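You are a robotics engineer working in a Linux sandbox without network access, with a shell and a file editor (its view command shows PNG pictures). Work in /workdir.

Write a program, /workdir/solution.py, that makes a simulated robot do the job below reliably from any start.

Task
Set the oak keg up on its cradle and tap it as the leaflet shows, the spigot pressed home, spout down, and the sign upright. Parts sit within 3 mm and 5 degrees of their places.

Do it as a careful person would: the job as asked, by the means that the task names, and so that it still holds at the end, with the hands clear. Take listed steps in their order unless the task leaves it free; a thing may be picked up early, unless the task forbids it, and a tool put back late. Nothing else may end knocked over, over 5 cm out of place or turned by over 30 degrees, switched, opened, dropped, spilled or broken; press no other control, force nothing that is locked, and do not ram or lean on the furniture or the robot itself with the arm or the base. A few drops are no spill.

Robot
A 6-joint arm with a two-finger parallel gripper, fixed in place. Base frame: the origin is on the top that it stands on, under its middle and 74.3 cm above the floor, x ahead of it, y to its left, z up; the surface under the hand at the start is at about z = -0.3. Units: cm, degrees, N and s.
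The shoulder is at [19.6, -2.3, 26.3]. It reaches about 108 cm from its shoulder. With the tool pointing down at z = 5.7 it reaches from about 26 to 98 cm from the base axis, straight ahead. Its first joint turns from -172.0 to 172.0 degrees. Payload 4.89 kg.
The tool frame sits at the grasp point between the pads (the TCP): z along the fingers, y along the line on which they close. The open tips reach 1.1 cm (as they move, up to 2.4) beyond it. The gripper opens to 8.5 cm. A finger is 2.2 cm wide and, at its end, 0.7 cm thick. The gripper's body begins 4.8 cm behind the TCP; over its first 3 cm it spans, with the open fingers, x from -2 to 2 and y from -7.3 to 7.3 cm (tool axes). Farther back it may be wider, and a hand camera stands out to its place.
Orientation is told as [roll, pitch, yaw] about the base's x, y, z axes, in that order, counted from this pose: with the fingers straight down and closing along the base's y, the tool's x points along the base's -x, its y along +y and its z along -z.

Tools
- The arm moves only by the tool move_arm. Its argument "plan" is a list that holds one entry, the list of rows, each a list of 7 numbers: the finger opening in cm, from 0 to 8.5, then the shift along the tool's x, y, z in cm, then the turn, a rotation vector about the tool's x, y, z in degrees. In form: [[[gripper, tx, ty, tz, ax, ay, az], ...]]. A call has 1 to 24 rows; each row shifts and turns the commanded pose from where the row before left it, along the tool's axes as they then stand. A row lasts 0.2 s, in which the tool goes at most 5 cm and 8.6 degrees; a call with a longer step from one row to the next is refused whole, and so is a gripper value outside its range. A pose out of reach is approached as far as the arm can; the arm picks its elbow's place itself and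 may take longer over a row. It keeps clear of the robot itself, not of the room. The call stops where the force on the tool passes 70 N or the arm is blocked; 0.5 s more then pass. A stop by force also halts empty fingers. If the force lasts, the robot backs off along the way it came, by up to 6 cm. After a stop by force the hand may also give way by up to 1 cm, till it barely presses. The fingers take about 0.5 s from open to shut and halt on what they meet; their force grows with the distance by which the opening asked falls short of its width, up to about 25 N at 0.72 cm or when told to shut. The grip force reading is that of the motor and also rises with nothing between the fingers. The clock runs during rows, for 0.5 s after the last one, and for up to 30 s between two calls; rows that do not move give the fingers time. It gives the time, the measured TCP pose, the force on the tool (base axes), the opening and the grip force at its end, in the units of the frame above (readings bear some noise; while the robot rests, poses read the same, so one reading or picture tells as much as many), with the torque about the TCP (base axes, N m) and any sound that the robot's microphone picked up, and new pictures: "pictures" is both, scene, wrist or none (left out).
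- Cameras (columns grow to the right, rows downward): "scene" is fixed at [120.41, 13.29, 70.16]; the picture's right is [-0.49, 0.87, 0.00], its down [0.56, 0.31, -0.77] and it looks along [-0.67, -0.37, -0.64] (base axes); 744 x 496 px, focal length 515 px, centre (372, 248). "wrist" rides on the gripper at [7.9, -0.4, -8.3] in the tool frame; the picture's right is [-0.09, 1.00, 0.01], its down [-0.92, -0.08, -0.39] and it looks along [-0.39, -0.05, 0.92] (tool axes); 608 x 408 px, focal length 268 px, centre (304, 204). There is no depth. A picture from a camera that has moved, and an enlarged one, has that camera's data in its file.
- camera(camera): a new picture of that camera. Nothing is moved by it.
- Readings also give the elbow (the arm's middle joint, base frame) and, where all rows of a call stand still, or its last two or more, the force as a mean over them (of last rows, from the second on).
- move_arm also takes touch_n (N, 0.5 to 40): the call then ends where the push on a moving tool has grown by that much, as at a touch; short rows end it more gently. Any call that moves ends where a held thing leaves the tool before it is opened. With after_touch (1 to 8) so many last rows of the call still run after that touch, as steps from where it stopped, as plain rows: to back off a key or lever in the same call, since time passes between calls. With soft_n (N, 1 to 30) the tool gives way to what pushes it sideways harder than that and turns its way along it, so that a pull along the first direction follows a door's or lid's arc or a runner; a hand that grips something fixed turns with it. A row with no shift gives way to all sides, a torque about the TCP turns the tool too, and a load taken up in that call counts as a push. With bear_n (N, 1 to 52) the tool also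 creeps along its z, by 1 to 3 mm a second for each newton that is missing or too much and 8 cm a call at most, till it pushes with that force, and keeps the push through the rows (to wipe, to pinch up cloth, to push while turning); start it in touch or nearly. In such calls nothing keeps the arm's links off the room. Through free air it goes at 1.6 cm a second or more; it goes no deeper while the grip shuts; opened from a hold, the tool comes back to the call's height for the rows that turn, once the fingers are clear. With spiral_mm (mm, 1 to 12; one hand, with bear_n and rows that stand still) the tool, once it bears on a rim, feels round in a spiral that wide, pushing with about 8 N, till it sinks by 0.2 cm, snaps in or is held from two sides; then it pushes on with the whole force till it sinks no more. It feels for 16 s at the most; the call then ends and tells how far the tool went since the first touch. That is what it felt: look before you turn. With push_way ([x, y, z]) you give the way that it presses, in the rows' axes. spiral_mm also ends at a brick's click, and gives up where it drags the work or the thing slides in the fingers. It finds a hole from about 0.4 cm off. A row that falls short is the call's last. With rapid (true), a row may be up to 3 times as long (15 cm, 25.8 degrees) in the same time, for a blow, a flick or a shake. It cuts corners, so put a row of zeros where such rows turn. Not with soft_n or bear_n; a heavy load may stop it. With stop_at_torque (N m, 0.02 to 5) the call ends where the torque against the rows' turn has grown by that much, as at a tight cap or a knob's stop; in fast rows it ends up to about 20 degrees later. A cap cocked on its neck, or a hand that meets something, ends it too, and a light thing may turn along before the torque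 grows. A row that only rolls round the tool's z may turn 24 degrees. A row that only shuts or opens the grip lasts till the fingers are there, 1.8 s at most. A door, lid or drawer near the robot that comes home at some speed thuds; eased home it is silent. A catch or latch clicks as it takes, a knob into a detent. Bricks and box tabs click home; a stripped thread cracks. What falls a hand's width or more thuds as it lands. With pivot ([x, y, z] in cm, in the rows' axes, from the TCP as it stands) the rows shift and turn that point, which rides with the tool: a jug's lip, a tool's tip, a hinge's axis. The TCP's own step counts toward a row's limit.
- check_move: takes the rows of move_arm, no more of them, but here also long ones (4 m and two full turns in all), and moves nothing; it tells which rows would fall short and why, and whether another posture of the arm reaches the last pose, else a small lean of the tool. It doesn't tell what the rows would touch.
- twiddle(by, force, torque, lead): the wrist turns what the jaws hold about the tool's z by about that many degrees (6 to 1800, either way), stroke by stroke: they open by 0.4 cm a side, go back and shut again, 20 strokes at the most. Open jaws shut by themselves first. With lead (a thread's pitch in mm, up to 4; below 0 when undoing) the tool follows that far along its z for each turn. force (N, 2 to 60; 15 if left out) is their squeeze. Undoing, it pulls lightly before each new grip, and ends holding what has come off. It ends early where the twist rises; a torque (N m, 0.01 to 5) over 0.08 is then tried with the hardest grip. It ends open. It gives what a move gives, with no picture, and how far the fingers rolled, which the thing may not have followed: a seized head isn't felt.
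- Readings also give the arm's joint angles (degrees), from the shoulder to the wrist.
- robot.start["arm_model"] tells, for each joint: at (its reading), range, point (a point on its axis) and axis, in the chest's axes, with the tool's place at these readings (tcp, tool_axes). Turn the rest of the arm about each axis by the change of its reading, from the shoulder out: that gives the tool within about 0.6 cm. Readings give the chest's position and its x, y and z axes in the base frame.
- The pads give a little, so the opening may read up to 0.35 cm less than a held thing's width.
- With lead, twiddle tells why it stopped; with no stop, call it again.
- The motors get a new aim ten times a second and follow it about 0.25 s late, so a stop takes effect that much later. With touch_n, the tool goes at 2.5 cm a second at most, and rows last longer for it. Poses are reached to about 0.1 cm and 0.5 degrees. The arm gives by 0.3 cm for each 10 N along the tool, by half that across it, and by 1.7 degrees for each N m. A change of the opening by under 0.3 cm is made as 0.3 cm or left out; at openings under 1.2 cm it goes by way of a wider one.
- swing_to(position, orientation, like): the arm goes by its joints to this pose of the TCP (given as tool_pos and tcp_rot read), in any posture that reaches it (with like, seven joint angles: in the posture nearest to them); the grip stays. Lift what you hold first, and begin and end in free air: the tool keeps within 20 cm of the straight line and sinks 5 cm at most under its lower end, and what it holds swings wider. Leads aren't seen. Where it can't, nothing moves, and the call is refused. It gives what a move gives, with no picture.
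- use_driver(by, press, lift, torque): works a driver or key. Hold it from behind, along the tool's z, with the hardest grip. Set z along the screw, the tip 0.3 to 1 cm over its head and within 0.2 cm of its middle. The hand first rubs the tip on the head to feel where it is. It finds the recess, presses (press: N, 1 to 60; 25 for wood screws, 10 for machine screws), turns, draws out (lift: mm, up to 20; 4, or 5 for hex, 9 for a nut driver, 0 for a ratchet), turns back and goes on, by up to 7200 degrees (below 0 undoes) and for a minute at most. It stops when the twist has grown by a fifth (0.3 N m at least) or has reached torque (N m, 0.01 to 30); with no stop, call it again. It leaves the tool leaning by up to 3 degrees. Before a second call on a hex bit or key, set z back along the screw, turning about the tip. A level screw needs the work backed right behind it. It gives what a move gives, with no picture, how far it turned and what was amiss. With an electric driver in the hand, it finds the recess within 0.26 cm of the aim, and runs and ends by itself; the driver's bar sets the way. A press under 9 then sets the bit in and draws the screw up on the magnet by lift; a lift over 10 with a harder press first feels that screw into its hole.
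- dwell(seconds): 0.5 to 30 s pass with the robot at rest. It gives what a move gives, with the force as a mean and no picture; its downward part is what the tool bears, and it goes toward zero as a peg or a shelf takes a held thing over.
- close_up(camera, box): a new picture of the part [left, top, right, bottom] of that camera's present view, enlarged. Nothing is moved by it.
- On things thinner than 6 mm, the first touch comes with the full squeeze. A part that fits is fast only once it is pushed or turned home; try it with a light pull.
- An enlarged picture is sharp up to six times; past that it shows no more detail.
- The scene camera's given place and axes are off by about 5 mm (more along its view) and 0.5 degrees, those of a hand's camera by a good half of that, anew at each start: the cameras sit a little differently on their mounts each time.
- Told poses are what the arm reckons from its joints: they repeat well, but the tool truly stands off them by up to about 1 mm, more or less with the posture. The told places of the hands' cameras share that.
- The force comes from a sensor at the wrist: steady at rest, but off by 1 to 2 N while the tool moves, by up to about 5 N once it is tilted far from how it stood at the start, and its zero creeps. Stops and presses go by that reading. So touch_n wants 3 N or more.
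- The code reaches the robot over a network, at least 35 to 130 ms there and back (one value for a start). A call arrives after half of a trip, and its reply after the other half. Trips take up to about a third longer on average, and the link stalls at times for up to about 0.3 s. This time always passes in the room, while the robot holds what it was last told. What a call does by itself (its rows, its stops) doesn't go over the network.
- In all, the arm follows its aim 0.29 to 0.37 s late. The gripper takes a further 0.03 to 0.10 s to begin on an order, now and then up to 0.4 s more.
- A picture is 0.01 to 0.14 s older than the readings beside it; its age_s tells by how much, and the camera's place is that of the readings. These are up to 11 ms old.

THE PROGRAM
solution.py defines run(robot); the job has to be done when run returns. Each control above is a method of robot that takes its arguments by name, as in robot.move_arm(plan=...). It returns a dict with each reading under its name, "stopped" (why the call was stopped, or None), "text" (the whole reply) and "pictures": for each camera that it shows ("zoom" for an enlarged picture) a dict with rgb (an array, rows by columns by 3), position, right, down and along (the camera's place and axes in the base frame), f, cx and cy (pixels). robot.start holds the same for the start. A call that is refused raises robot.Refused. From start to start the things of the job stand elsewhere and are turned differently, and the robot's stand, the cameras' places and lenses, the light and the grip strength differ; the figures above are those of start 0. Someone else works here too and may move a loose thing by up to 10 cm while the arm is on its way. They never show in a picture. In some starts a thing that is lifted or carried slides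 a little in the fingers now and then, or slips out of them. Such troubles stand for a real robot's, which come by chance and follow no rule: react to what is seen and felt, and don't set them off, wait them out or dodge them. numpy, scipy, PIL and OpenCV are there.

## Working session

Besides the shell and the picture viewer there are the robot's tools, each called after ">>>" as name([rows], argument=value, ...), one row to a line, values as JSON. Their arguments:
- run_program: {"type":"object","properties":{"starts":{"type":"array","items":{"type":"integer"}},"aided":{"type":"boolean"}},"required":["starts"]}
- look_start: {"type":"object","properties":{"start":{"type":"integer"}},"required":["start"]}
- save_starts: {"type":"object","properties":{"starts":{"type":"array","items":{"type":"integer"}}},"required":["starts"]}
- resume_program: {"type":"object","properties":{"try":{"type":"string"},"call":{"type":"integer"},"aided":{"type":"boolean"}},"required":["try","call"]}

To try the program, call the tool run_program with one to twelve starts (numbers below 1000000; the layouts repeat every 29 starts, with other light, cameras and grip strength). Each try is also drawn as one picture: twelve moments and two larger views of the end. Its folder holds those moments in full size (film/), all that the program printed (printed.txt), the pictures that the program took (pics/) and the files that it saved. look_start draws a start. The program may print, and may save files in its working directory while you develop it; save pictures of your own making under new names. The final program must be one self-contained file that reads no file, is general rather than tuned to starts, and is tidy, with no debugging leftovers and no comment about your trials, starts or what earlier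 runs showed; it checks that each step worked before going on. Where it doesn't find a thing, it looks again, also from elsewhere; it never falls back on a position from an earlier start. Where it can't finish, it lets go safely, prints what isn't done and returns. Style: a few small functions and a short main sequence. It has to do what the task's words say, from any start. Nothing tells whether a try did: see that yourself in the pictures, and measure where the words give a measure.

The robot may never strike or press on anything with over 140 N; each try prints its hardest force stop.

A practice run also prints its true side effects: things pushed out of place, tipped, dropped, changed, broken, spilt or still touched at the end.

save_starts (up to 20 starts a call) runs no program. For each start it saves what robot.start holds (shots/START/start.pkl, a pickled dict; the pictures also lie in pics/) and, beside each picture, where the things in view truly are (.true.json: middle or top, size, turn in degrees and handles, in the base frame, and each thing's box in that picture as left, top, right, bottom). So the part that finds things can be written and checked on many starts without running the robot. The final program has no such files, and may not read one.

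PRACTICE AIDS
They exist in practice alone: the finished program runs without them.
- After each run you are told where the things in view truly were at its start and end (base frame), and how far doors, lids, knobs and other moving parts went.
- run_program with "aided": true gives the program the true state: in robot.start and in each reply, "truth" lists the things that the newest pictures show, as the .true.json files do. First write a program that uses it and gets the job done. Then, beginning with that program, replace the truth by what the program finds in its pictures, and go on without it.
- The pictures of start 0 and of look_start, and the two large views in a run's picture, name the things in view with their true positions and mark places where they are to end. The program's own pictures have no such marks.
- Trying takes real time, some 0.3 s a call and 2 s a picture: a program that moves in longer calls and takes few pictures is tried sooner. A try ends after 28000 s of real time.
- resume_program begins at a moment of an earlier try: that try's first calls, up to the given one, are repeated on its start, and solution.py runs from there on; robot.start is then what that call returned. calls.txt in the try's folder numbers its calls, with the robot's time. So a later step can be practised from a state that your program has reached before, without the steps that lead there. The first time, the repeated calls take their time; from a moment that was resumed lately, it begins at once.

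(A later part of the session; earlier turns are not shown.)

```bash
cd /workdir && cat build.sh && wc -l src/*.py && cat src/10_geometry.py src/20_kit.py
```

```text
#!/bin/bash
# build.sh: dev build with recorder;  build.sh final: clean build
cd /workdir; cat src/*.py > dev/sol.py
if [ "$1" = final ]; then grep -v "print('DBG" dev/sol.py > solution.py; else cat dev/sol.py dev/tail_rec.py > solution.py; fi
python3 -c "import ast;ast.parse(open('/workdir/solution.py').read())"
  218 src/10_geometry.py
  105 src/20_kit.py
  134 src/30_arm_model.py
  199 src/40_vision.py
   71 src/50_arm.py
  156 src/60_bench.py
    6 src/90_main.py
  889 total
"""Set the oak keg up on its cradle and tap it, in the order of the leaflet.

Every part has a small 3-D model. The models are found and fitted by their edges in the
cameras' pictures, and the same models keep the arm's moves clear of the things around.
Lengths are in cm, angles in degrees, poses are 4 x 4 matrices in the base frame.
"""
import itertools
from dataclasses import dataclass
from functools import cached_property, lru_cache

import cv2
import numpy as np
from numpy.linalg import inv, norm
from scipy.ndimage import maximum_filter
from scipy.optimize import least_squares
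from scipy.spatial import ConvexHull
from scipy.spatial.transform import Rotation


class Trouble(Exception):
    """A step has not worked."""


# ---------------------------------------------------------------- poses

def shift(x=0.0, y=0.0, z=0.0):
    pose = np.eye(4)
    pose[:3, 3] = x, y, z
    return pose


def turn(x=0.0, y=0.0, z=0.0):
    """The turn by a rotation vector."""
    pose = np.eye(4)
    pose[:3, :3] = cv2.Rodrigues(np.radians([x, y, z]))[0]
    return pose


def nudge(six):
    return shift(*six[:3]) @ turn(*six[3:6])


def offset(a, b):
    """The shift and rotation vector that lead from pose a to pose b, in the axes of a."""
    step = inv(a) @ b
    return np.r_[step[:3, 3], Rotation.from_matrix(step[:3, :3]).as_rotvec(degrees=True)]


def apply(pose, points):
    return np.asarray(points) @ pose[:3, :3].T + pose[:3, 3]


def heading(vector):
    return np.degrees(np.arctan2(vector[1], vector[0]))


def angle(u, v):
    return np.degrees(np.arccos(np.clip(np.dot(u, v) / norm(u) / norm(v), -1, 1)))


def tilt(pose):
    return angle(pose[:3, 2], [0, 0, 1])


def grid(*axes):
    return np.stack(np.meshgrid(*axes, indexing='ij'), -1)


# ---------------------------------------------------------------- shapes

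class Shape:
    """Convex solids, with points on their edges and rings on their round sides.

    An edge point is [place, direction]; a ring is [centre, axis, radius, slope].
    """

    def __init__(self, solids=(), edges=(), rings=(), faces=None):
        self.solids = list(solids)
        self.faces = faces or [np.unique(ConvexHull(solid).equations.round(4), axis=0) for solid in solids]
        self.edges = np.reshape(edges, (-1, 6))
        self.rings = np.reshape(rings, (-1, 8))

    def __add__(self, other):
        return Shape(self.solids + other.solids, np.r_[self.edges, other.edges], np.r_[self.rings, other.rings],
                     self.faces + other.faces)

    def moved(self, pose=np.eye(4), scale=1.0):
        edges, rings = self.edges.copy(), self.rings.copy()
        for rows in edges, rings:
            rows[:, :3] = apply(pose, rows[:, :3]) * scale
            rows[:, 3:6] = rows[:, 3:6] @ pose[:3, :3].T
        rings[:, 6] *= scale
        return Shape([apply(pose, solid) * scale for solid in self.solids], edges, rings,
                     [faces @ inv(pose) * [1, 1, 1, scale] for faces in self.faces])

    @cached_property
    def corners(self):
        return np.concatenate(self.solids)

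    @cached_property
    def middle(self):
        return (self.corners.min(0) + self.corners.max(0)) / 2

    @cached_property
    def radius(self):
        return norm(self.corners - self.middle, axis=1).max()

    @cached_property
    def bounds(self):
        return np.array([[solid.min(0), solid.max(0)] for solid in self.solids]).reshape(-1, 2, 3)

    @cached_property
    def skin(self):
        """Points all over the surface, closer together on small solids."""
        points = []
        for solid in self.solids:
            pitch = 0.15 + 0.08 * np.median(np.ptp(solid, axis=0)) + 0.02 * np.ptp(solid, axis=0).max()
            steps = np.linspace(0, 1, int(norm(np.ptp(solid, axis=0)) / pitch) + 2)
            shares = np.array([(a, b, 1 - a - b) for a in steps for b in steps if a + b < 1.001])
            dense = (shares @ solid[ConvexHull(solid).simplices]).reshape(-1, 3)
            points += [solid, dense[np.unique((dense / pitch).round(), axis=0, return_index=True)[1]]]
        return np.concatenate(points)

    def gap(self, points, most):
        """The distance of the nearest of the points from the solids, where it is under the given most."""
        near = (self.bounds[:, 0] < points.max(0) + most).all(1) & (self.bounds[:, 1] > points.min(0) - most).all(1)
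        least = most
        for i in np.flatnonzero(near):
            close = points[((points > self.bounds[i, 0] - most) & (points < self.bounds[i, 1] + most)).all(1)]
            if len(close):
                least = min(least, (self.faces[i][:, :3] @ close.T + self.faces[i][:, 3:]).max(0).min())
        return least

    def hides(self, eye, points, margin=-0.03):
        """Which of the points cannot be seen from the eye."""
        hidden = np.zeros(len(points), bool)
        for faces in self.faces:
            at_eye = faces[:, :3] @ eye + faces[:, 3] - margin
            if at_eye.max() < 0:
                continue
            rate = (points - eye) @ faces[:, :3].T + 1e-12
            crossing = -at_eye / rate
            hidden |= np.where(rate < 0, crossing, 0).max(1) < np.where(rate > 0, crossing, 1).min(1)
        return hidden

    def outline(self, eye):
        """The edge points, sides of round things included, that the eye can see."""
        centre, axis, radius, slope = np.split(self.rings, [3, 6, 7], axis=1)
        height = ((eye - centre) * axis).sum(1, keepdims=True)
        toward = eye - centre - height * axis
        reach = norm(toward, axis=1, keepdims=True) + 1e-9
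        cos = (radius + slope * height) / reach
        found = [self.edges]
        for side in 1, -1:
            out = (cos * toward + side * np.sqrt(np.abs(1 - cos ** 2)) * np.cross(axis, toward)) / reach
            found.append(np.c_[centre + radius * out, axis + slope * out][np.abs(cos[:, 0]) < 0.9])
        found = np.concatenate(found)
        sight = found[:, :3] - eye
        found = found[norm(np.cross(sight, found[:, 3:]), axis=1) > 0.25 * norm(sight, axis=1)]
        return found[~self.hides(eye, found[:, :3])]


def lines(corners, closed=True, pitch=0.25):
    corners = np.array(corners, float)
    edges = []
    for a, b in zip(corners, np.roll(corners, -1, 0) if closed else corners[1:]):
        count = round(norm(b - a) / pitch)
        edges += [np.r_[a + (b - a) * (i + 0.5) / count, (b - a) / norm(b - a)] for i in range(count)]
    return Shape(edges=edges)


def rectangle(x, y, z, half_x, half_y, pitch=0.25):
    return lines([(x + i * half_x, y + j * half_y, z) for i, j in ((-1, -1), (1, -1), (1, 1), (-1, 1))], pitch=pitch)


def circle(radius, z):
    a = np.linspace(0, 2 * np.pi, int(16 + 12 * radius), endpoint=False)
    return Shape(edges=np.c_[radius * np.cos(a), radius * np.sin(a), z + 0 * a, -np.sin(a), np.cos(a), 0 * a])


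def block(x, y, z):
    """A solid without edges, from its extents."""
    return Shape([grid(x, y, z).reshape(-1, 3).astype(float)])


def lathe(*profile, rims=()):
    """A convex solid turned about z, from (radius, z) pairs; rims are the numbers of its sharp ones."""
    a = np.linspace(0, 2 * np.pi, 24, endpoint=False)
    solid = np.concatenate([np.c_[r * np.cos(a), r * np.sin(a), z + 0 * a] for r, z in profile])
    rings = []
    for (r0, z0), (r1, z1) in zip(profile, profile[1:]):
        count = int((z1 - z0) / (0.1 + 0.04 * r0))
        rings += [[0, 0, z0 + t * (z1 - z0), 0, 0, 1, r0 + t * (r1 - r0), (r1 - r0) / (z1 - z0)]
                  for t in (np.arange(count) + 0.5) / max(count, 1)]
    return sum((circle(*profile[i]) for i in rims), Shape([solid], rings=rings))


def rounded_block(x, y, z, radius):
    corners = block(*[(low + radius, high - radius) for low, high in (x, y, z)]).corners
    rods = sum((lathe((radius, 0), (radius, norm(b - a))).moved(shift(*a) @ turn(*np.cross([0, 0, 90], b > a)))
                for a, b in itertools.combinations(corners, 2) if (a != b).sum() == 1), Shape())
    return Shape([rods.corners], rings=rods.rings)


def plank(half, *columns):
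    """A plank that is mirrored in x, from the columns (x0, x1, bottom, top at x0, top at x1) of its right half."""
    columns = [(-b, -a, low, hb, ha) for a, b, low, ha, hb in columns[::-1] if a > 0] + list(columns)
    path = [p for a, b, _, ha, hb in columns for p in ((a, ha), (b, hb))]
    path += [p for a, b, low, _, _ in columns[::-1] for p in ((b, low), (a, low))]
    path = np.array([p for p, _ in itertools.groupby(path)], float)
    bends = np.array([angle(p - a, b - p) for a, p, b in zip(np.roll(path, 1, 0), path, np.roll(path, -1, 0))])
    solids = [np.array([(x, y, z) for x, z in ((a, low), (b, low), (a, ha), (b, hb)) for y in (-half, half)])
              for a, b, low, ha, hb in columns]
    sides = [lines([(x, y, z) for x, z in path[bends > 1]]) for y in (-half, half)]
    across = [lines([(x, -half, z), (x, half, z)], False, 0.15) for x, z in path[bends > 30]]
    return sum(sides + across, Shape(solids))


# ---------------------------------------------------------------- the kit, at its largest size

@dataclass
class Grip:
    """A place for the pads: a frame whose y they close along, the width there, how far the tips go past it."""
    frame: np.ndarray
    width: float
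    depth: float
    cost: float = 0


@dataclass
class Kind:
    """A part as it stands when fitted, z up. It looks the same after a turn by repeat (0 if it is round)."""
    shape: Shape
    repeat: int = 360
    grips: tuple = ()
    entry: float = 0        # how far it goes into its place


ALONG_Y = turn(x=-90)
BOARD_THICKNESS, SLOT_DEPTH = 1.6, 1.2
RAIL_X, SADDLE_Y, TAP_Y, SIGN_AT = 4.5, 4.5, -11.25, (6.8, -12.8)
KEG_Z, HEAD_Y, TAP_Z, NECK_TOP = 8.7, -7.25, -2.42, 8.6
STAVE = [(5.98, 2.41), (5.86, 3.41), (5.35, 6.81), (5.05, 8.17)]
TAP_HOLE = circle(0.725, HEAD_Y).moved(shift(z=TAP_Z) @ ALONG_Y)

KINDS = {
    'board': Kind(
        block((-11, 11), (-15, 10), (-BOARD_THICKNESS, 0)) + rectangle(0, -2.5, 0, 11, 12.5, 0.5)
        + rectangle(0, -2.5, -BOARD_THICKNESS, 11, 12.5, 1) + rectangle(0, TAP_Y, 0, 2.525, 2.525)
        + rectangle(RAIL_X, 0, 0, 0.755, 8.575) + rectangle(-RAIL_X, 0, 0, 0.755, 8.575)
        + rectangle(*SIGN_AT, 0, 3.075, 0.35)),
    'leaflet': Kind(
        (block((-20, 20), (0, 0.4), (0, 30.7)) + rectangle(0, -15.35, 0, 20, 15.35, 1).moved(ALONG_Y))
        .moved(shift(z=0.3) @ turn(x=-35)) + block((-20, 20), (0, 18.3), (0, 0.3))),
    'rack': Kind(
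        plank(1.4, (-7, 7, 0, 2.8, 2.8), (7, 8.2, 0, 0.3, 0.3)) + circle(0.55, 2.8)
        + circle(0.38, 2.8).moved(shift(5))),
    'stand': Kind(plank(1.2, (-4, 4, 0, 1.4, 1.4), (4, 5.2, 0, 0.3, 0.3)), 180),
    'rail': Kind(
        plank(0.705, (-3.75, 3.75, 0, 4, 4), (3.75, 5.26, 0, 2.6, 2.6), (5.26, 8.51, 0, 4, 4)), 180,
        [Grip(shift(x, 0, 3), 1.4, 0.9, 5 * abs(x)) for x in (0, -2.5, 2.5, -7, 7)], SLOT_DEPTH),
    'saddle': Kind(
        plank(0.705, (-1.15, 1.15, 0, 3, 3), (1.15, 3.26, 0, 3, 3.88), (3.26, 3.75, 0, 3.88, 4.38),
              (3.75, 4.85, 1.4, 4.38, 5.5), (4.85, 5.26, 1.4, 5.5, 5.5), (5.26, 6.61, 0, 5.5, 5.5)), 180,
        [Grip(shift(x, 0, z), 1.4, 1.0, 6 * abs(x)) for x, z in ((0, 1.9), (-2, 2.2), (2, 2.2), (-5.3, 4), (5.3, 4))],
        2.8),
    'dish': Kind(
        lathe((2.39, 0), (2.405, 2.37), rims=[0, 1]) + circle(2.16, 2.37), 0,
        [Grip(shift(z=2), 4.8, 0.5), Grip(shift(z=2.4), 4.8, 0.2, 15)], SLOT_DEPTH),
    'keg': Kind(
        (lathe(*[(r, -y) for r, y in STAVE[::-1]], (6.02, 0), *STAVE, rims=[0, 1, 2, 3, 5, 6, 7, 8])
         + circle(4.1, 8.26) + circle(4.1, -8.26)).moved(ALONG_Y) + lathe((1.755, 5.6), (1.755, 8.14))
        + lathe((2.005, 8.14), (2.005, NECK_TOP), rims=[0, 1]) + circle(1.14, NECK_TOP), 360,
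        [Grip(shift(z=8.3) @ turn(z=yaw), 4.0, 1.3, 0.1 * abs(yaw)) for yaw in range(-90, 90, 10)], 2.0),
    'spigot': Kind(
        plank(1.305, (-1.205, 1.205, -1.18, 1.2, 1.2)) + circle(0.54, 1.2) + lathe((0.55, -2.8), (0.55, -1.2))
        + (lathe((1.055, 1.3), (1.055, 3.92), (0.92, 4.05), rims=[0, 1])
           + lathe((0.675, 4.05), (0.675, 5.68), (0.54, 5.82), rims=[0, 2])).moved(ALONG_Y), 360,
        [Grip(np.eye(4), 2.4, 0.6)], 1.8),
    'handle': Kind(
        lathe((0.47, 0), (0.47, 1.77), rims=[0]) + lathe((0.8, 1.77), (0.8, 2.43), rims=[0, 1])
        + rounded_block((-1.695, 1.695), (-0.59, 0.59), (2.5, 4.1), 0.27), 180,
        [Grip(shift(z=3.3), 1.2, 0.6), Grip(shift(z=3.3) @ turn(z=90), 3.4, 0.7, 5)], 1.8),
    'bung': Kind(
        lathe((0.92, 0), (0.92, 1), rims=[0]) + lathe((1.505, 1), (1.505, 2.6), rims=[0, 1]) + circle(0.47, 2.6), 0,
        [Grip(shift(z=1.9), 3.0, 0.6), Grip(shift(z=2.3), 3.0, 0.35, 15)], 1.0),
    'peg': Kind(
        lathe((0.305, 0), (0.305, 1.6), rims=[0]) + lathe((0.705, 1.6), (0.705, 3.2), (0.5, 3.4), rims=[0, 1, 2]), 0,
        [Grip(shift(z=2.5), 1.4, 0.6), Grip(shift(z=2.9), 1.4, 0.35, 15)], 1.6),
    'sign': Kind(
        plank(0.3, (-3, 3, 0, 5.5, 5.5)), 180,
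        [Grip(shift(z=4.3), 0.6, 0.9), Grip(shift(z=4.3) @ turn(z=90), 6.0, 0.9, 40)], SLOT_DEPTH),
}


def scaled(pose, scale):
    return shift(*(pose[:3, 3] * (scale - 1))) @ pose


class Thing:
    """One thing on the bench, at the kit's size."""

    def __init__(self, name, scale, pose=None):
        kind = KINDS[name]
        self.name, self.pose, self.repeat, self.entry = name, pose, kind.repeat, kind.entry * scale
        self.shape = kind.shape.moved(scale=scale)
        self.grips = [Grip(scaled(grip.frame, scale), grip.width * scale, grip.depth * scale, grip.cost)
                      for grip in kind.grips]
        self.fitted = False

    @property
    def body(self):
        return self.shape.moved(self.pose)

    @property
    def middle(self):
        return apply(self.pose, self.shape.middle)

    def likenesses(self, pose):
        """The poses in which it looks as in this one."""
        return [pose @ turn(z=yaw) for yaw in range(0, 360, self.repeat or 10)]
```

```bash
cd /workdir && cat src/30_arm_model.py src/40_vision.py
```

```text
# ---------------------------------------------------------------- the robot's build

DOWN = turn(y=180)                                  # the tool at roll, pitch and yaw 0
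SHOULDER = np.array([6.0, 0.0, 26.3])               # where the first two axes cross
UPPER_ARM, FOREARM, WRIST_SIDE, WRIST_LENGTH, HAND_LENGTH = 42.5, 39.2, 13.4, 10.0, 24.18
JOINT_LIMITS = np.array([[-165, 165], [-90, 108], [7, 160], [-60, 268], [15, 165], [-171, 171]])


def tip_reach(opening):
    """How far the finger tips stand out beyond the TCP."""
    return np.sqrt(5.75 ** 2 - (opening / 2 - 0.57) ** 2) - 3.3


@lru_cache(maxsize=None)
def hand_shape(opening):
    """The gripper and its camera in the tool frame; the two pads come first."""
    half, tip = opening / 2, tip_reach(opening)

    def link(width, *corners):
        return Shape([np.array([(x, y, z) for y, z in corners for x in (-width, width)])])

    pad = block((-1.1, 1.1), (half, half + 0.75), (tip - 3.75, tip))
    finger = (block((-0.75, 0.75), (half + 0.7, half + 1.4), (tip - 3.8, tip - 0.5))
              + block((-1.4, 1.4), (half + 0.1, half + 1.5), (tip - 5.2, tip - 3.75))
              + link(1.9, (half + 0.15, tip - 4.4), (half + 1.4, tip - 4.9), (2.0, -8.2), (0.7, -7.6))
              + link(0.8, (half + 1.4, tip - 3.8), (half + 3.2, tip - 4.4), (5.9 + 0.35 * half, tip - 8.8),
                     (5.6 + 0.25 * half, tip - 10.2), (3.0, -9.0)))
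    body = (link(1.8, (-1.8, -4.8), (1.8, -4.8), (4.2, -8), (-4.2, -8), (4, -10), (-4, -10))
            + Shape(lathe((3.9, -20), (3.9, -10)).solids)
            + block((-5.5, -3), (-1.8, 1.8), (-12.1, -8.2))
            + block((3.5, 10.3), (-2.3, 2.3), (-12.4, -7.9)))
    return pad + pad.moved(turn(z=180)) + finger + finger.moved(turn(z=180)) + body


MOUNTING = (block((-13.5, 14.2), (-22, 14.5), (5.2, 10.3)) + Shape(lathe((10, -1.5), (10, 6)).solids)
            + block((-11.5, -5.5), (-20, -14), (10, 120)))          # the robot's plate, its foot and its pole
TRUNK = Shape(lathe((7.5, 10), (7.5, 33)).solids).moved(shift(*SHOULDER[:2]))


def tool_at(joints):
    swing, upper, elbow, bend, side, roll = joints
    wrist = turn(z=swing) @ turn(y=upper) @ shift(z=UPPER_ARM) @ turn(y=elbow) @ shift(0, WRIST_SIDE, FOREARM)
    return (shift(*SHOULDER) @ wrist @ turn(y=-bend) @ shift(WRIST_LENGTH) @ turn(x=90 - side) @ DOWN
            @ turn(z=roll) @ shift(z=HAND_LENGTH))


def joints_for(tool):
    """The joint angles, elbow up, that reach the tool pose, or None."""
    wrist = tool[:3, 3] - HAND_LENGTH * tool[:3, 2] - SHOULDER
    out = np.hypot(*wrist[:2])
    if out < WRIST_SIDE + 3:
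        return None
    swing = heading(wrist) - np.degrees(np.arcsin(WRIST_SIDE / out))
    axes = turn(z=-swing) @ tool @ DOWN
    pitch, side = np.arctan2(axes[0, 2], axes[2, 2]), np.arccos(np.clip(-axes[1, 2], -1, 1))
    x, z = np.sqrt(out ** 2 - WRIST_SIDE ** 2) - WRIST_LENGTH * np.cos(pitch), wrist[2] + WRIST_LENGTH * np.sin(pitch)
    elbow = np.arccos(np.clip((x * x + z * z - UPPER_ARM ** 2 - FOREARM ** 2) / (2 * UPPER_ARM * FOREARM), -1, 1))
    upper = np.arctan2(x, z) - np.arctan2(FOREARM * np.sin(elbow), UPPER_ARM + FOREARM * np.cos(elbow))
    joints = np.array([swing, *np.degrees([upper, elbow, upper + elbow - pitch, side, np.arctan2(-axes[1, 0], axes[1, 1])])])
    return joints if ((joints > JOINT_LIMITS[:, 0]) & (joints < JOINT_LIMITS[:, 1])).all() else None


def link_points(joints):
    """Points along the middle of the upper arm, of the forearm and of the wrist."""
    shoulder = shift(*SHOULDER) @ turn(z=joints[0]) @ turn(y=joints[1])
    elbow = shoulder @ shift(z=UPPER_ARM) @ turn(y=joints[2])
    wrist = elbow @ shift(z=FOREARM) @ turn(y=-joints[3])
    bends = [(0, y, 0) for y in (0, 4, 8)] + [(x, WRIST_SIDE, 0) for x in (-1.5, 2, 6)]
    return (apply(shoulder, np.linspace([0, 13.8, 0], [0, 13.8, UPPER_ARM], 12)),
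            apply(elbow, np.linspace([0, 0.7, 0], [0, 0.7, FOREARM], 12)),
            np.r_[apply(wrist, bends), apply(tool_at(joints), [(0, 0, z) for z in (-26, -22)])])


def clearance(tool, opening, obstacles, load=None, most=3.0):
    """How far the robot, and the points of a load in its tool frame, keep from the obstacles; below 0 out of reach."""
    joints = joints_for(tool)
    if joints is None:
        return -10
    hand = apply(tool, hand_shape(round(opening, 1)).skin)
    points = hand if load is None else np.r_[hand, apply(tool, load)]
    upper_arm, forearm, wrist = link_points(joints)

    def apart(a, b):
        return norm(a[:, None] - b, axis=2).min()

    return min(obstacles.gap(points, most), obstacles.gap(np.r_[forearm, wrist], most + 5) - 5,
               MOUNTING.gap(upper_arm, most + 6) - 6, TRUNK.gap(points, most), TRUNK.gap(wrist, most + 5) - 5,
               apart(upper_arm, points[::20]) - 7, apart(upper_arm, wrist) - 10, apart(forearm, points[::20]) - 4.5)


def straight(a, b, step=3.0, turn_step=6.0):
    """Poses along the straight way from a to b, without a."""
    way = offset(a, b)
    count = int(max(norm(way[:3]) / step, norm(way[3:]) / turn_step)) + 1
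    return [a @ nudge(way * i / count) for i in range(1, count + 1)]


def swung(a, b):
    """Poses from a to b along which all joints turn evenly, starting and ending gently."""
    first, last = joints_for(a), joints_for(b)
    if first is None or last is None:
        return straight(a, b)
    coarse = [tool_at(joints) for joints in np.linspace(first, last, 9)]
    steps = np.array([offset(p, q) for p, q in zip(coarse, coarse[1:])])
    count = int(8 * max(norm(steps[:, :3], axis=1).max() / 4.2, norm(steps[:, 3:], axis=1).max() / 7.5)) + 1
    shares = np.cumsum([0.33, 0.67] + [1] * max(count - 2, 0) + [0.67, 0.33])
    return [tool_at(first + (last - first) * share / shares[-1]) for share in shares]


def route(start, end, room):
    """Legs of a way between two tool poses on which room(pose) stays ample, or None."""
    need = min(2.5, room(start) - 0.1), min(2.5, room(end) - 0.1)

    def clear(poses):
        for pose in poses:
            along = norm(pose[:3, 3] - start[:3, 3]), norm(pose[:3, 3] - end[:3, 3])
            if room(pose) < min(2.5, need[0] + 0.15 * along[0], need[1] + 0.15 * along[1]):
                return False
        return True

    def exits(pose):
        outward = np.r_[pose[:2, 3] - SHOULDER[:2], 0] / norm(pose[:2, 3] - SHOULDER[:2])
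        ways = [(0, 0), (5, 0), (10, 0), (17, 0), (26, 0), (8, 8), (8, -8), (20, 14), (20, -14), (2, 12)]
        moved = [(up + 1.5 * abs(out), shift(*(outward * out + [0, 0, up])) @ pose) for up, out in ways]
        return [(cost, other) for cost, other in moved if clear(straight(pose, other))]

    if clear(swung(start, end)):
        return [swung(start, end)]
    for (_, a), (_, b) in sorted(itertools.product(exits(start), exits(end)), key=lambda pair: pair[0][0] + pair[1][0]):
        if clear(swung(a, b)):
            return [straight(start, a) + [a] + swung(a, b) + [b] + straight(b, end)]
    return None


# ---------------------------------------------------------------- pictures

def read(image, pixels):
    """The image's values at an array of pixels."""
    pixels = (pixels - 0.5).astype(np.float32)
    return cv2.remap(image, pixels[..., 0], pixels[..., 1], cv2.INTER_LINEAR)


def squared_gradient(image, blur):
    """The colour gradient with its angle doubled, so that both signs of an edge count alike."""
    image = cv2.GaussianBlur(image, (0, 0), blur)
    gx, gy = (cv2.Scharr(image, -1, *order, scale=1 / 32) for order in ((1, 0), (0, 1)))
    total = np.ones((1, 3), np.float32)
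    return np.dstack([cv2.transform(gx * gx - gy * gy, total), cv2.transform(2 * gx * gy, total)])


def doubled(normals):
    return np.stack([normals[..., 0] ** 2 - normals[..., 1] ** 2, 2 * normals[..., 0] * normals[..., 1]], -1)


def camera_pose(picture):
    axes = Rotation.from_matrix(np.c_[picture['right'], picture['down'], picture['along']])
    return shift(*picture['position']) @ turn(*axes.as_rotvec(degrees=True))


class View:
    """A picture, its camera, and what of the robot stood in it."""

    def __init__(self, picture, mount, robot_shape):
        self.rgb = picture['rgb']
        self.focal, self.centre = picture['f'], np.array([picture['cx'], picture['cy']])
        self.size = np.array(self.rgb.shape[1::-1])
        self.pose = camera_pose(picture) @ mount
        self.robot_shape = robot_shape

    @cached_property
    def tones(self):
        return 16 * np.sqrt(self.rgb.astype(np.float32) + 20)

    @cached_property
    def gradient(self):
        return squared_gradient(self.tones, 0.8)

    @cached_property
    def grain(self):
        return max(0.6, float(np.median(norm(self.gradient[::3, ::3], axis=2))) ** 0.5)

    @cached_property
    def weight(self):
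        """How much each pixel tells about the bench: most where it looks straight down, nothing on the robot."""
        free = np.zeros(self.size[::-1], np.uint8)
        free[2:-2, 2:-2] = 1
        for solid in self.robot_shape.solids:
            ahead = solid[apply(inv(self.pose), solid)[:, 2] > 1]
            if len(ahead) > 4:
                cv2.fillConvexPoly(free, cv2.convexHull(self.project(ahead).astype(np.int32)), 0)
        rays = (grid(*map(np.arange, self.size)).swapaxes(0, 1) - self.centre) / self.focal
        steep = -(rays @ self.pose[2, :2] + self.pose[2, 2]) / np.sqrt(1 + (rays ** 2).sum(2))
        return (cv2.erode(free, np.ones((9, 9))) * np.maximum(steep - 0.35, 0) * 3).astype(np.float32)

    def project(self, points):
        points = (points - self.pose[:3, 3]) @ self.pose[:3, :3]
        return points[..., :2] / np.maximum(points[..., 2:], 0.01) * self.focal + self.centre

    def covers(self, pixels):
        return ((pixels > 4) & (pixels < self.size - 4)).all(-1)

    def sees(self, points, screen=Shape()):
        eye = self.pose[:3, 3]
        seen = self.covers(self.project(points))
        seen[seen] = ~self.robot_shape.hides(eye, points[seen], 0.06) & ~screen.hides(eye, points[seen], -0.02)
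        return seen

    def trace(self, edges, pose):
        """Pixels, normals and pixels per cm of the edge points of a shape at the pose."""
        points = apply(pose, edges[:, :3])
        pixels = self.project(points)
        along = self.project(apply(pose, edges[:, :3] + 0.01 * edges[:, 3:])) - pixels
        zoom = self.focal / ((points - self.pose[:3, 3]) @ self.pose[:3, 2])
        return pixels, along[:, ::-1] * [1, -1] / norm(along, axis=1, keepdims=True), zoom

    def nearest_edges(self, pixels, normals, reach):
        """How far along each normal the likeliest edge lies, and its strength in grains (0 for none)."""
        steps = np.arange(-int(reach.max()) - 2, int(reach.max()) + 3)
        gradient = read(self.gradient, pixels[:, None] + steps[:, None] * normals[:, None])
        strength = np.sqrt(np.maximum((gradient * doubled(normals)[:, None]).sum(2), 0)) / self.grain
        before, here, after, steps = strength[:, :-2], strength[:, 1:-1], strength[:, 2:], steps[1:-1]
        peak = (here >= before) & (here > after) & (here > 2.2) & (np.abs(steps) <= reach[:, None] + 0.5)
        best = np.arange(len(pixels)), (peak * here ** 0.6 * np.exp(-1.5 * (steps / reach[:, None]) ** 2)).argmax(1)
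        bend = np.minimum(before + after - 2 * here, -1e-6)[best]
        return steps[best[1]] + np.clip((before - after)[best] / (2 * bend), -1, 1), (peak * here)[best]


def visible_edges(shape, view, pose, screen):
    edges = shape.outline((inv(pose) @ view.pose)[:3, 3])
    return edges[view.sees(apply(pose, edges[:, :3]), screen)]


def agreement(shape, views, pose, screen=Shape()):
    """The share of the shape's visible edges that the views show."""
    found = [np.zeros(10)]
    for view in views:
        edges = visible_edges(shape, view, pose, screen)
        if len(edges):
            pixels, normals, zoom = view.trace(edges, pose)
            reach = np.maximum(0.06 * zoom, 1.0)
            distance, strength = view.nearest_edges(pixels, normals, reach)
            found.append(np.minimum(strength / 4, 1) * (np.abs(distance) < reach))
    return np.concatenate(found).mean()


def edge_equations(view, edges, poses, reach):
    """Per edge point: how far off its edge lies, how far that is trusted, how far off it may be,
    and how it moves from the first of the poses to each of the others."""
    pixels, normals, zoom = view.trace(edges, poses[0])
    distance, strength = view.nearest_edges(pixels, normals, np.maximum(reach * zoom, 1.5))
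    trust = 0.15 * strength ** 2 / (strength ** 2 + 25) / (0.3 ** 2 + (0.01 * zoom) ** 2)
    moves = [((view.project(apply(pose, edges[:, :3])) - pixels) * normals).sum(1) for pose in poses[1:]]
    return np.array([distance, trust, np.maximum(0.5 * reach * zoom, 0.7), *moves])


def fit_pose(shape, views, guess, spread, reach=0.4, screen=Shape(), axes=np.eye(4)):
    """The pose near the guess at which the shape's edges meet those in the views, and their agreement.

    spread tells how far the guess may be off along and about the given axes; the screen hides edges.
    """
    pivot = shift(*(apply(guess, shape.middle) - axes[:3, 3])) @ axes
    ways = np.diag(spread)[np.flatnonzero(spread)].astype(float)
    x, unit, rest = np.zeros(len(ways)), np.eye(len(ways)), inv(pivot) @ guess
    for number, reach in enumerate(np.geomspace(reach, 0.06, 7)):
        poses = [pivot @ nudge(y @ ways) @ rest for y in [x, *(x + 1e-3 * unit)]]
        if number in (0, 3):
            seen = [(view, visible_edges(shape, view, poses[0], screen)) for view in views]
        equations = [edge_equations(view, edges, poses, reach) for view, edges in seen if len(edges)]
        if not equations:
            return guess, 0.0
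        distance, trust, limit, *moves = np.hstack(equations)
        slopes, step = 1e3 * np.array(moves), np.zeros(len(x))
        for _ in range(5):
            weighted = slopes * trust / (1 + ((step @ slopes - distance) / limit) ** 2) ** 2
            step = np.linalg.solve(weighted @ slopes.T + unit, weighted @ distance - x)
        x = x + step
    pose = pivot @ nudge(x @ ways) @ rest
    return pose, agreement(shape, views, pose, screen)


class Relief:
    """The level edges on which several views agree, at each height over a patch of the bench."""

    def __init__(self, views, frame, half_x, half_y, pitch=0.2):
        self.views, self.pitch = views, pitch
        self.corner = frame @ shift(-half_x, -half_y)
        self.size = round(2 * half_x / pitch), round(2 * half_y / pitch)
        self.layer = lru_cache(maxsize=40)(self.compute_layer)

    def compute_layer(self, level):
        total = np.zeros((*self.size[::-1], 2), np.float32)
        count = np.full(self.size[::-1], 0.5, np.float32)
        for view in self.views:
            plane = (inv(view.pose) @ self.corner @ shift(z=level * self.pitch))[:3, [0, 1, 3]]
            lens = np.array([[view.focal, 0, view.centre[0] - 0.5], [0, view.focal, view.centre[1] - 0.5], [0, 0, 1]])
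            warp = dict(M=lens @ plane * [self.pitch, self.pitch, 1], dsize=self.size,
                        flags=cv2.INTER_LINEAR | cv2.WARP_INVERSE_MAP)
            weight = cv2.warpPerspective(view.weight, **warp)
            gradient = squared_gradient(cv2.warpPerspective(view.tones, **warp), 0.9)
            total += gradient * (weight / (np.hypot(gradient[..., 0], gradient[..., 1]) + 20))[..., None]
            count += weight
        return [total[..., i] / count for i in (0, 1)]

    def match(self, edges):
        """How well edge points suit the layers, for every shift of them."""
        total = np.zeros(self.size[::-1], np.float32)
        height, width = total.shape
        for (x, y, level), weights in zip((edges[:, :3] / self.pitch).round().astype(int), -doubled(edges[:, 3:5])):
            if abs(x) < width and abs(y) < height:
                part = total[max(-y, 0):height - max(y, 0), max(-x, 0):width - max(x, 0)]
                for image, weight in zip(self.layer(level), weights / len(edges)):
                    cv2.scaleAdd(image[max(y, 0):height + min(y, 0), max(x, 0):width + min(x, 0)], weight, part, part)
        return total

    def candidates(self, shape, rest, yaws, count):
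        """The likeliest poses, with scores, of a shape that lies as rest tells, shifted and turned on the patch."""
        lying = shape.moved(rest)
        sky = lying.middle + [0, 0, 1000]
        edges = lying.outline(sky)
        edges = edges[~lying.hides(sky, edges[:, :3] + [0, 0, 0.9], 0.05)]
        edges = edges[::len(edges) // 100 + 1]
        best = np.full(self.size[::-1], -1, np.float32)
        best_yaw = np.zeros_like(best)
        for yaw in yaws:
            score = self.match(Shape(edges=edges).moved(turn(z=yaw)).edges)
            best_yaw[score > best] = yaw
            best = np.maximum(best, score)
        peaks = np.argwhere((best == maximum_filter(best, 7)) & (best > 0.1))
        peaks = sorted(map(tuple, peaks), key=lambda peak: -best[peak])[:count]
        return [(best[y, x], self.corner @ shift(x * self.pitch, y * self.pitch) @ turn(z=best_yaw[y, x]) @ rest)
                for y, x in peaks]
```

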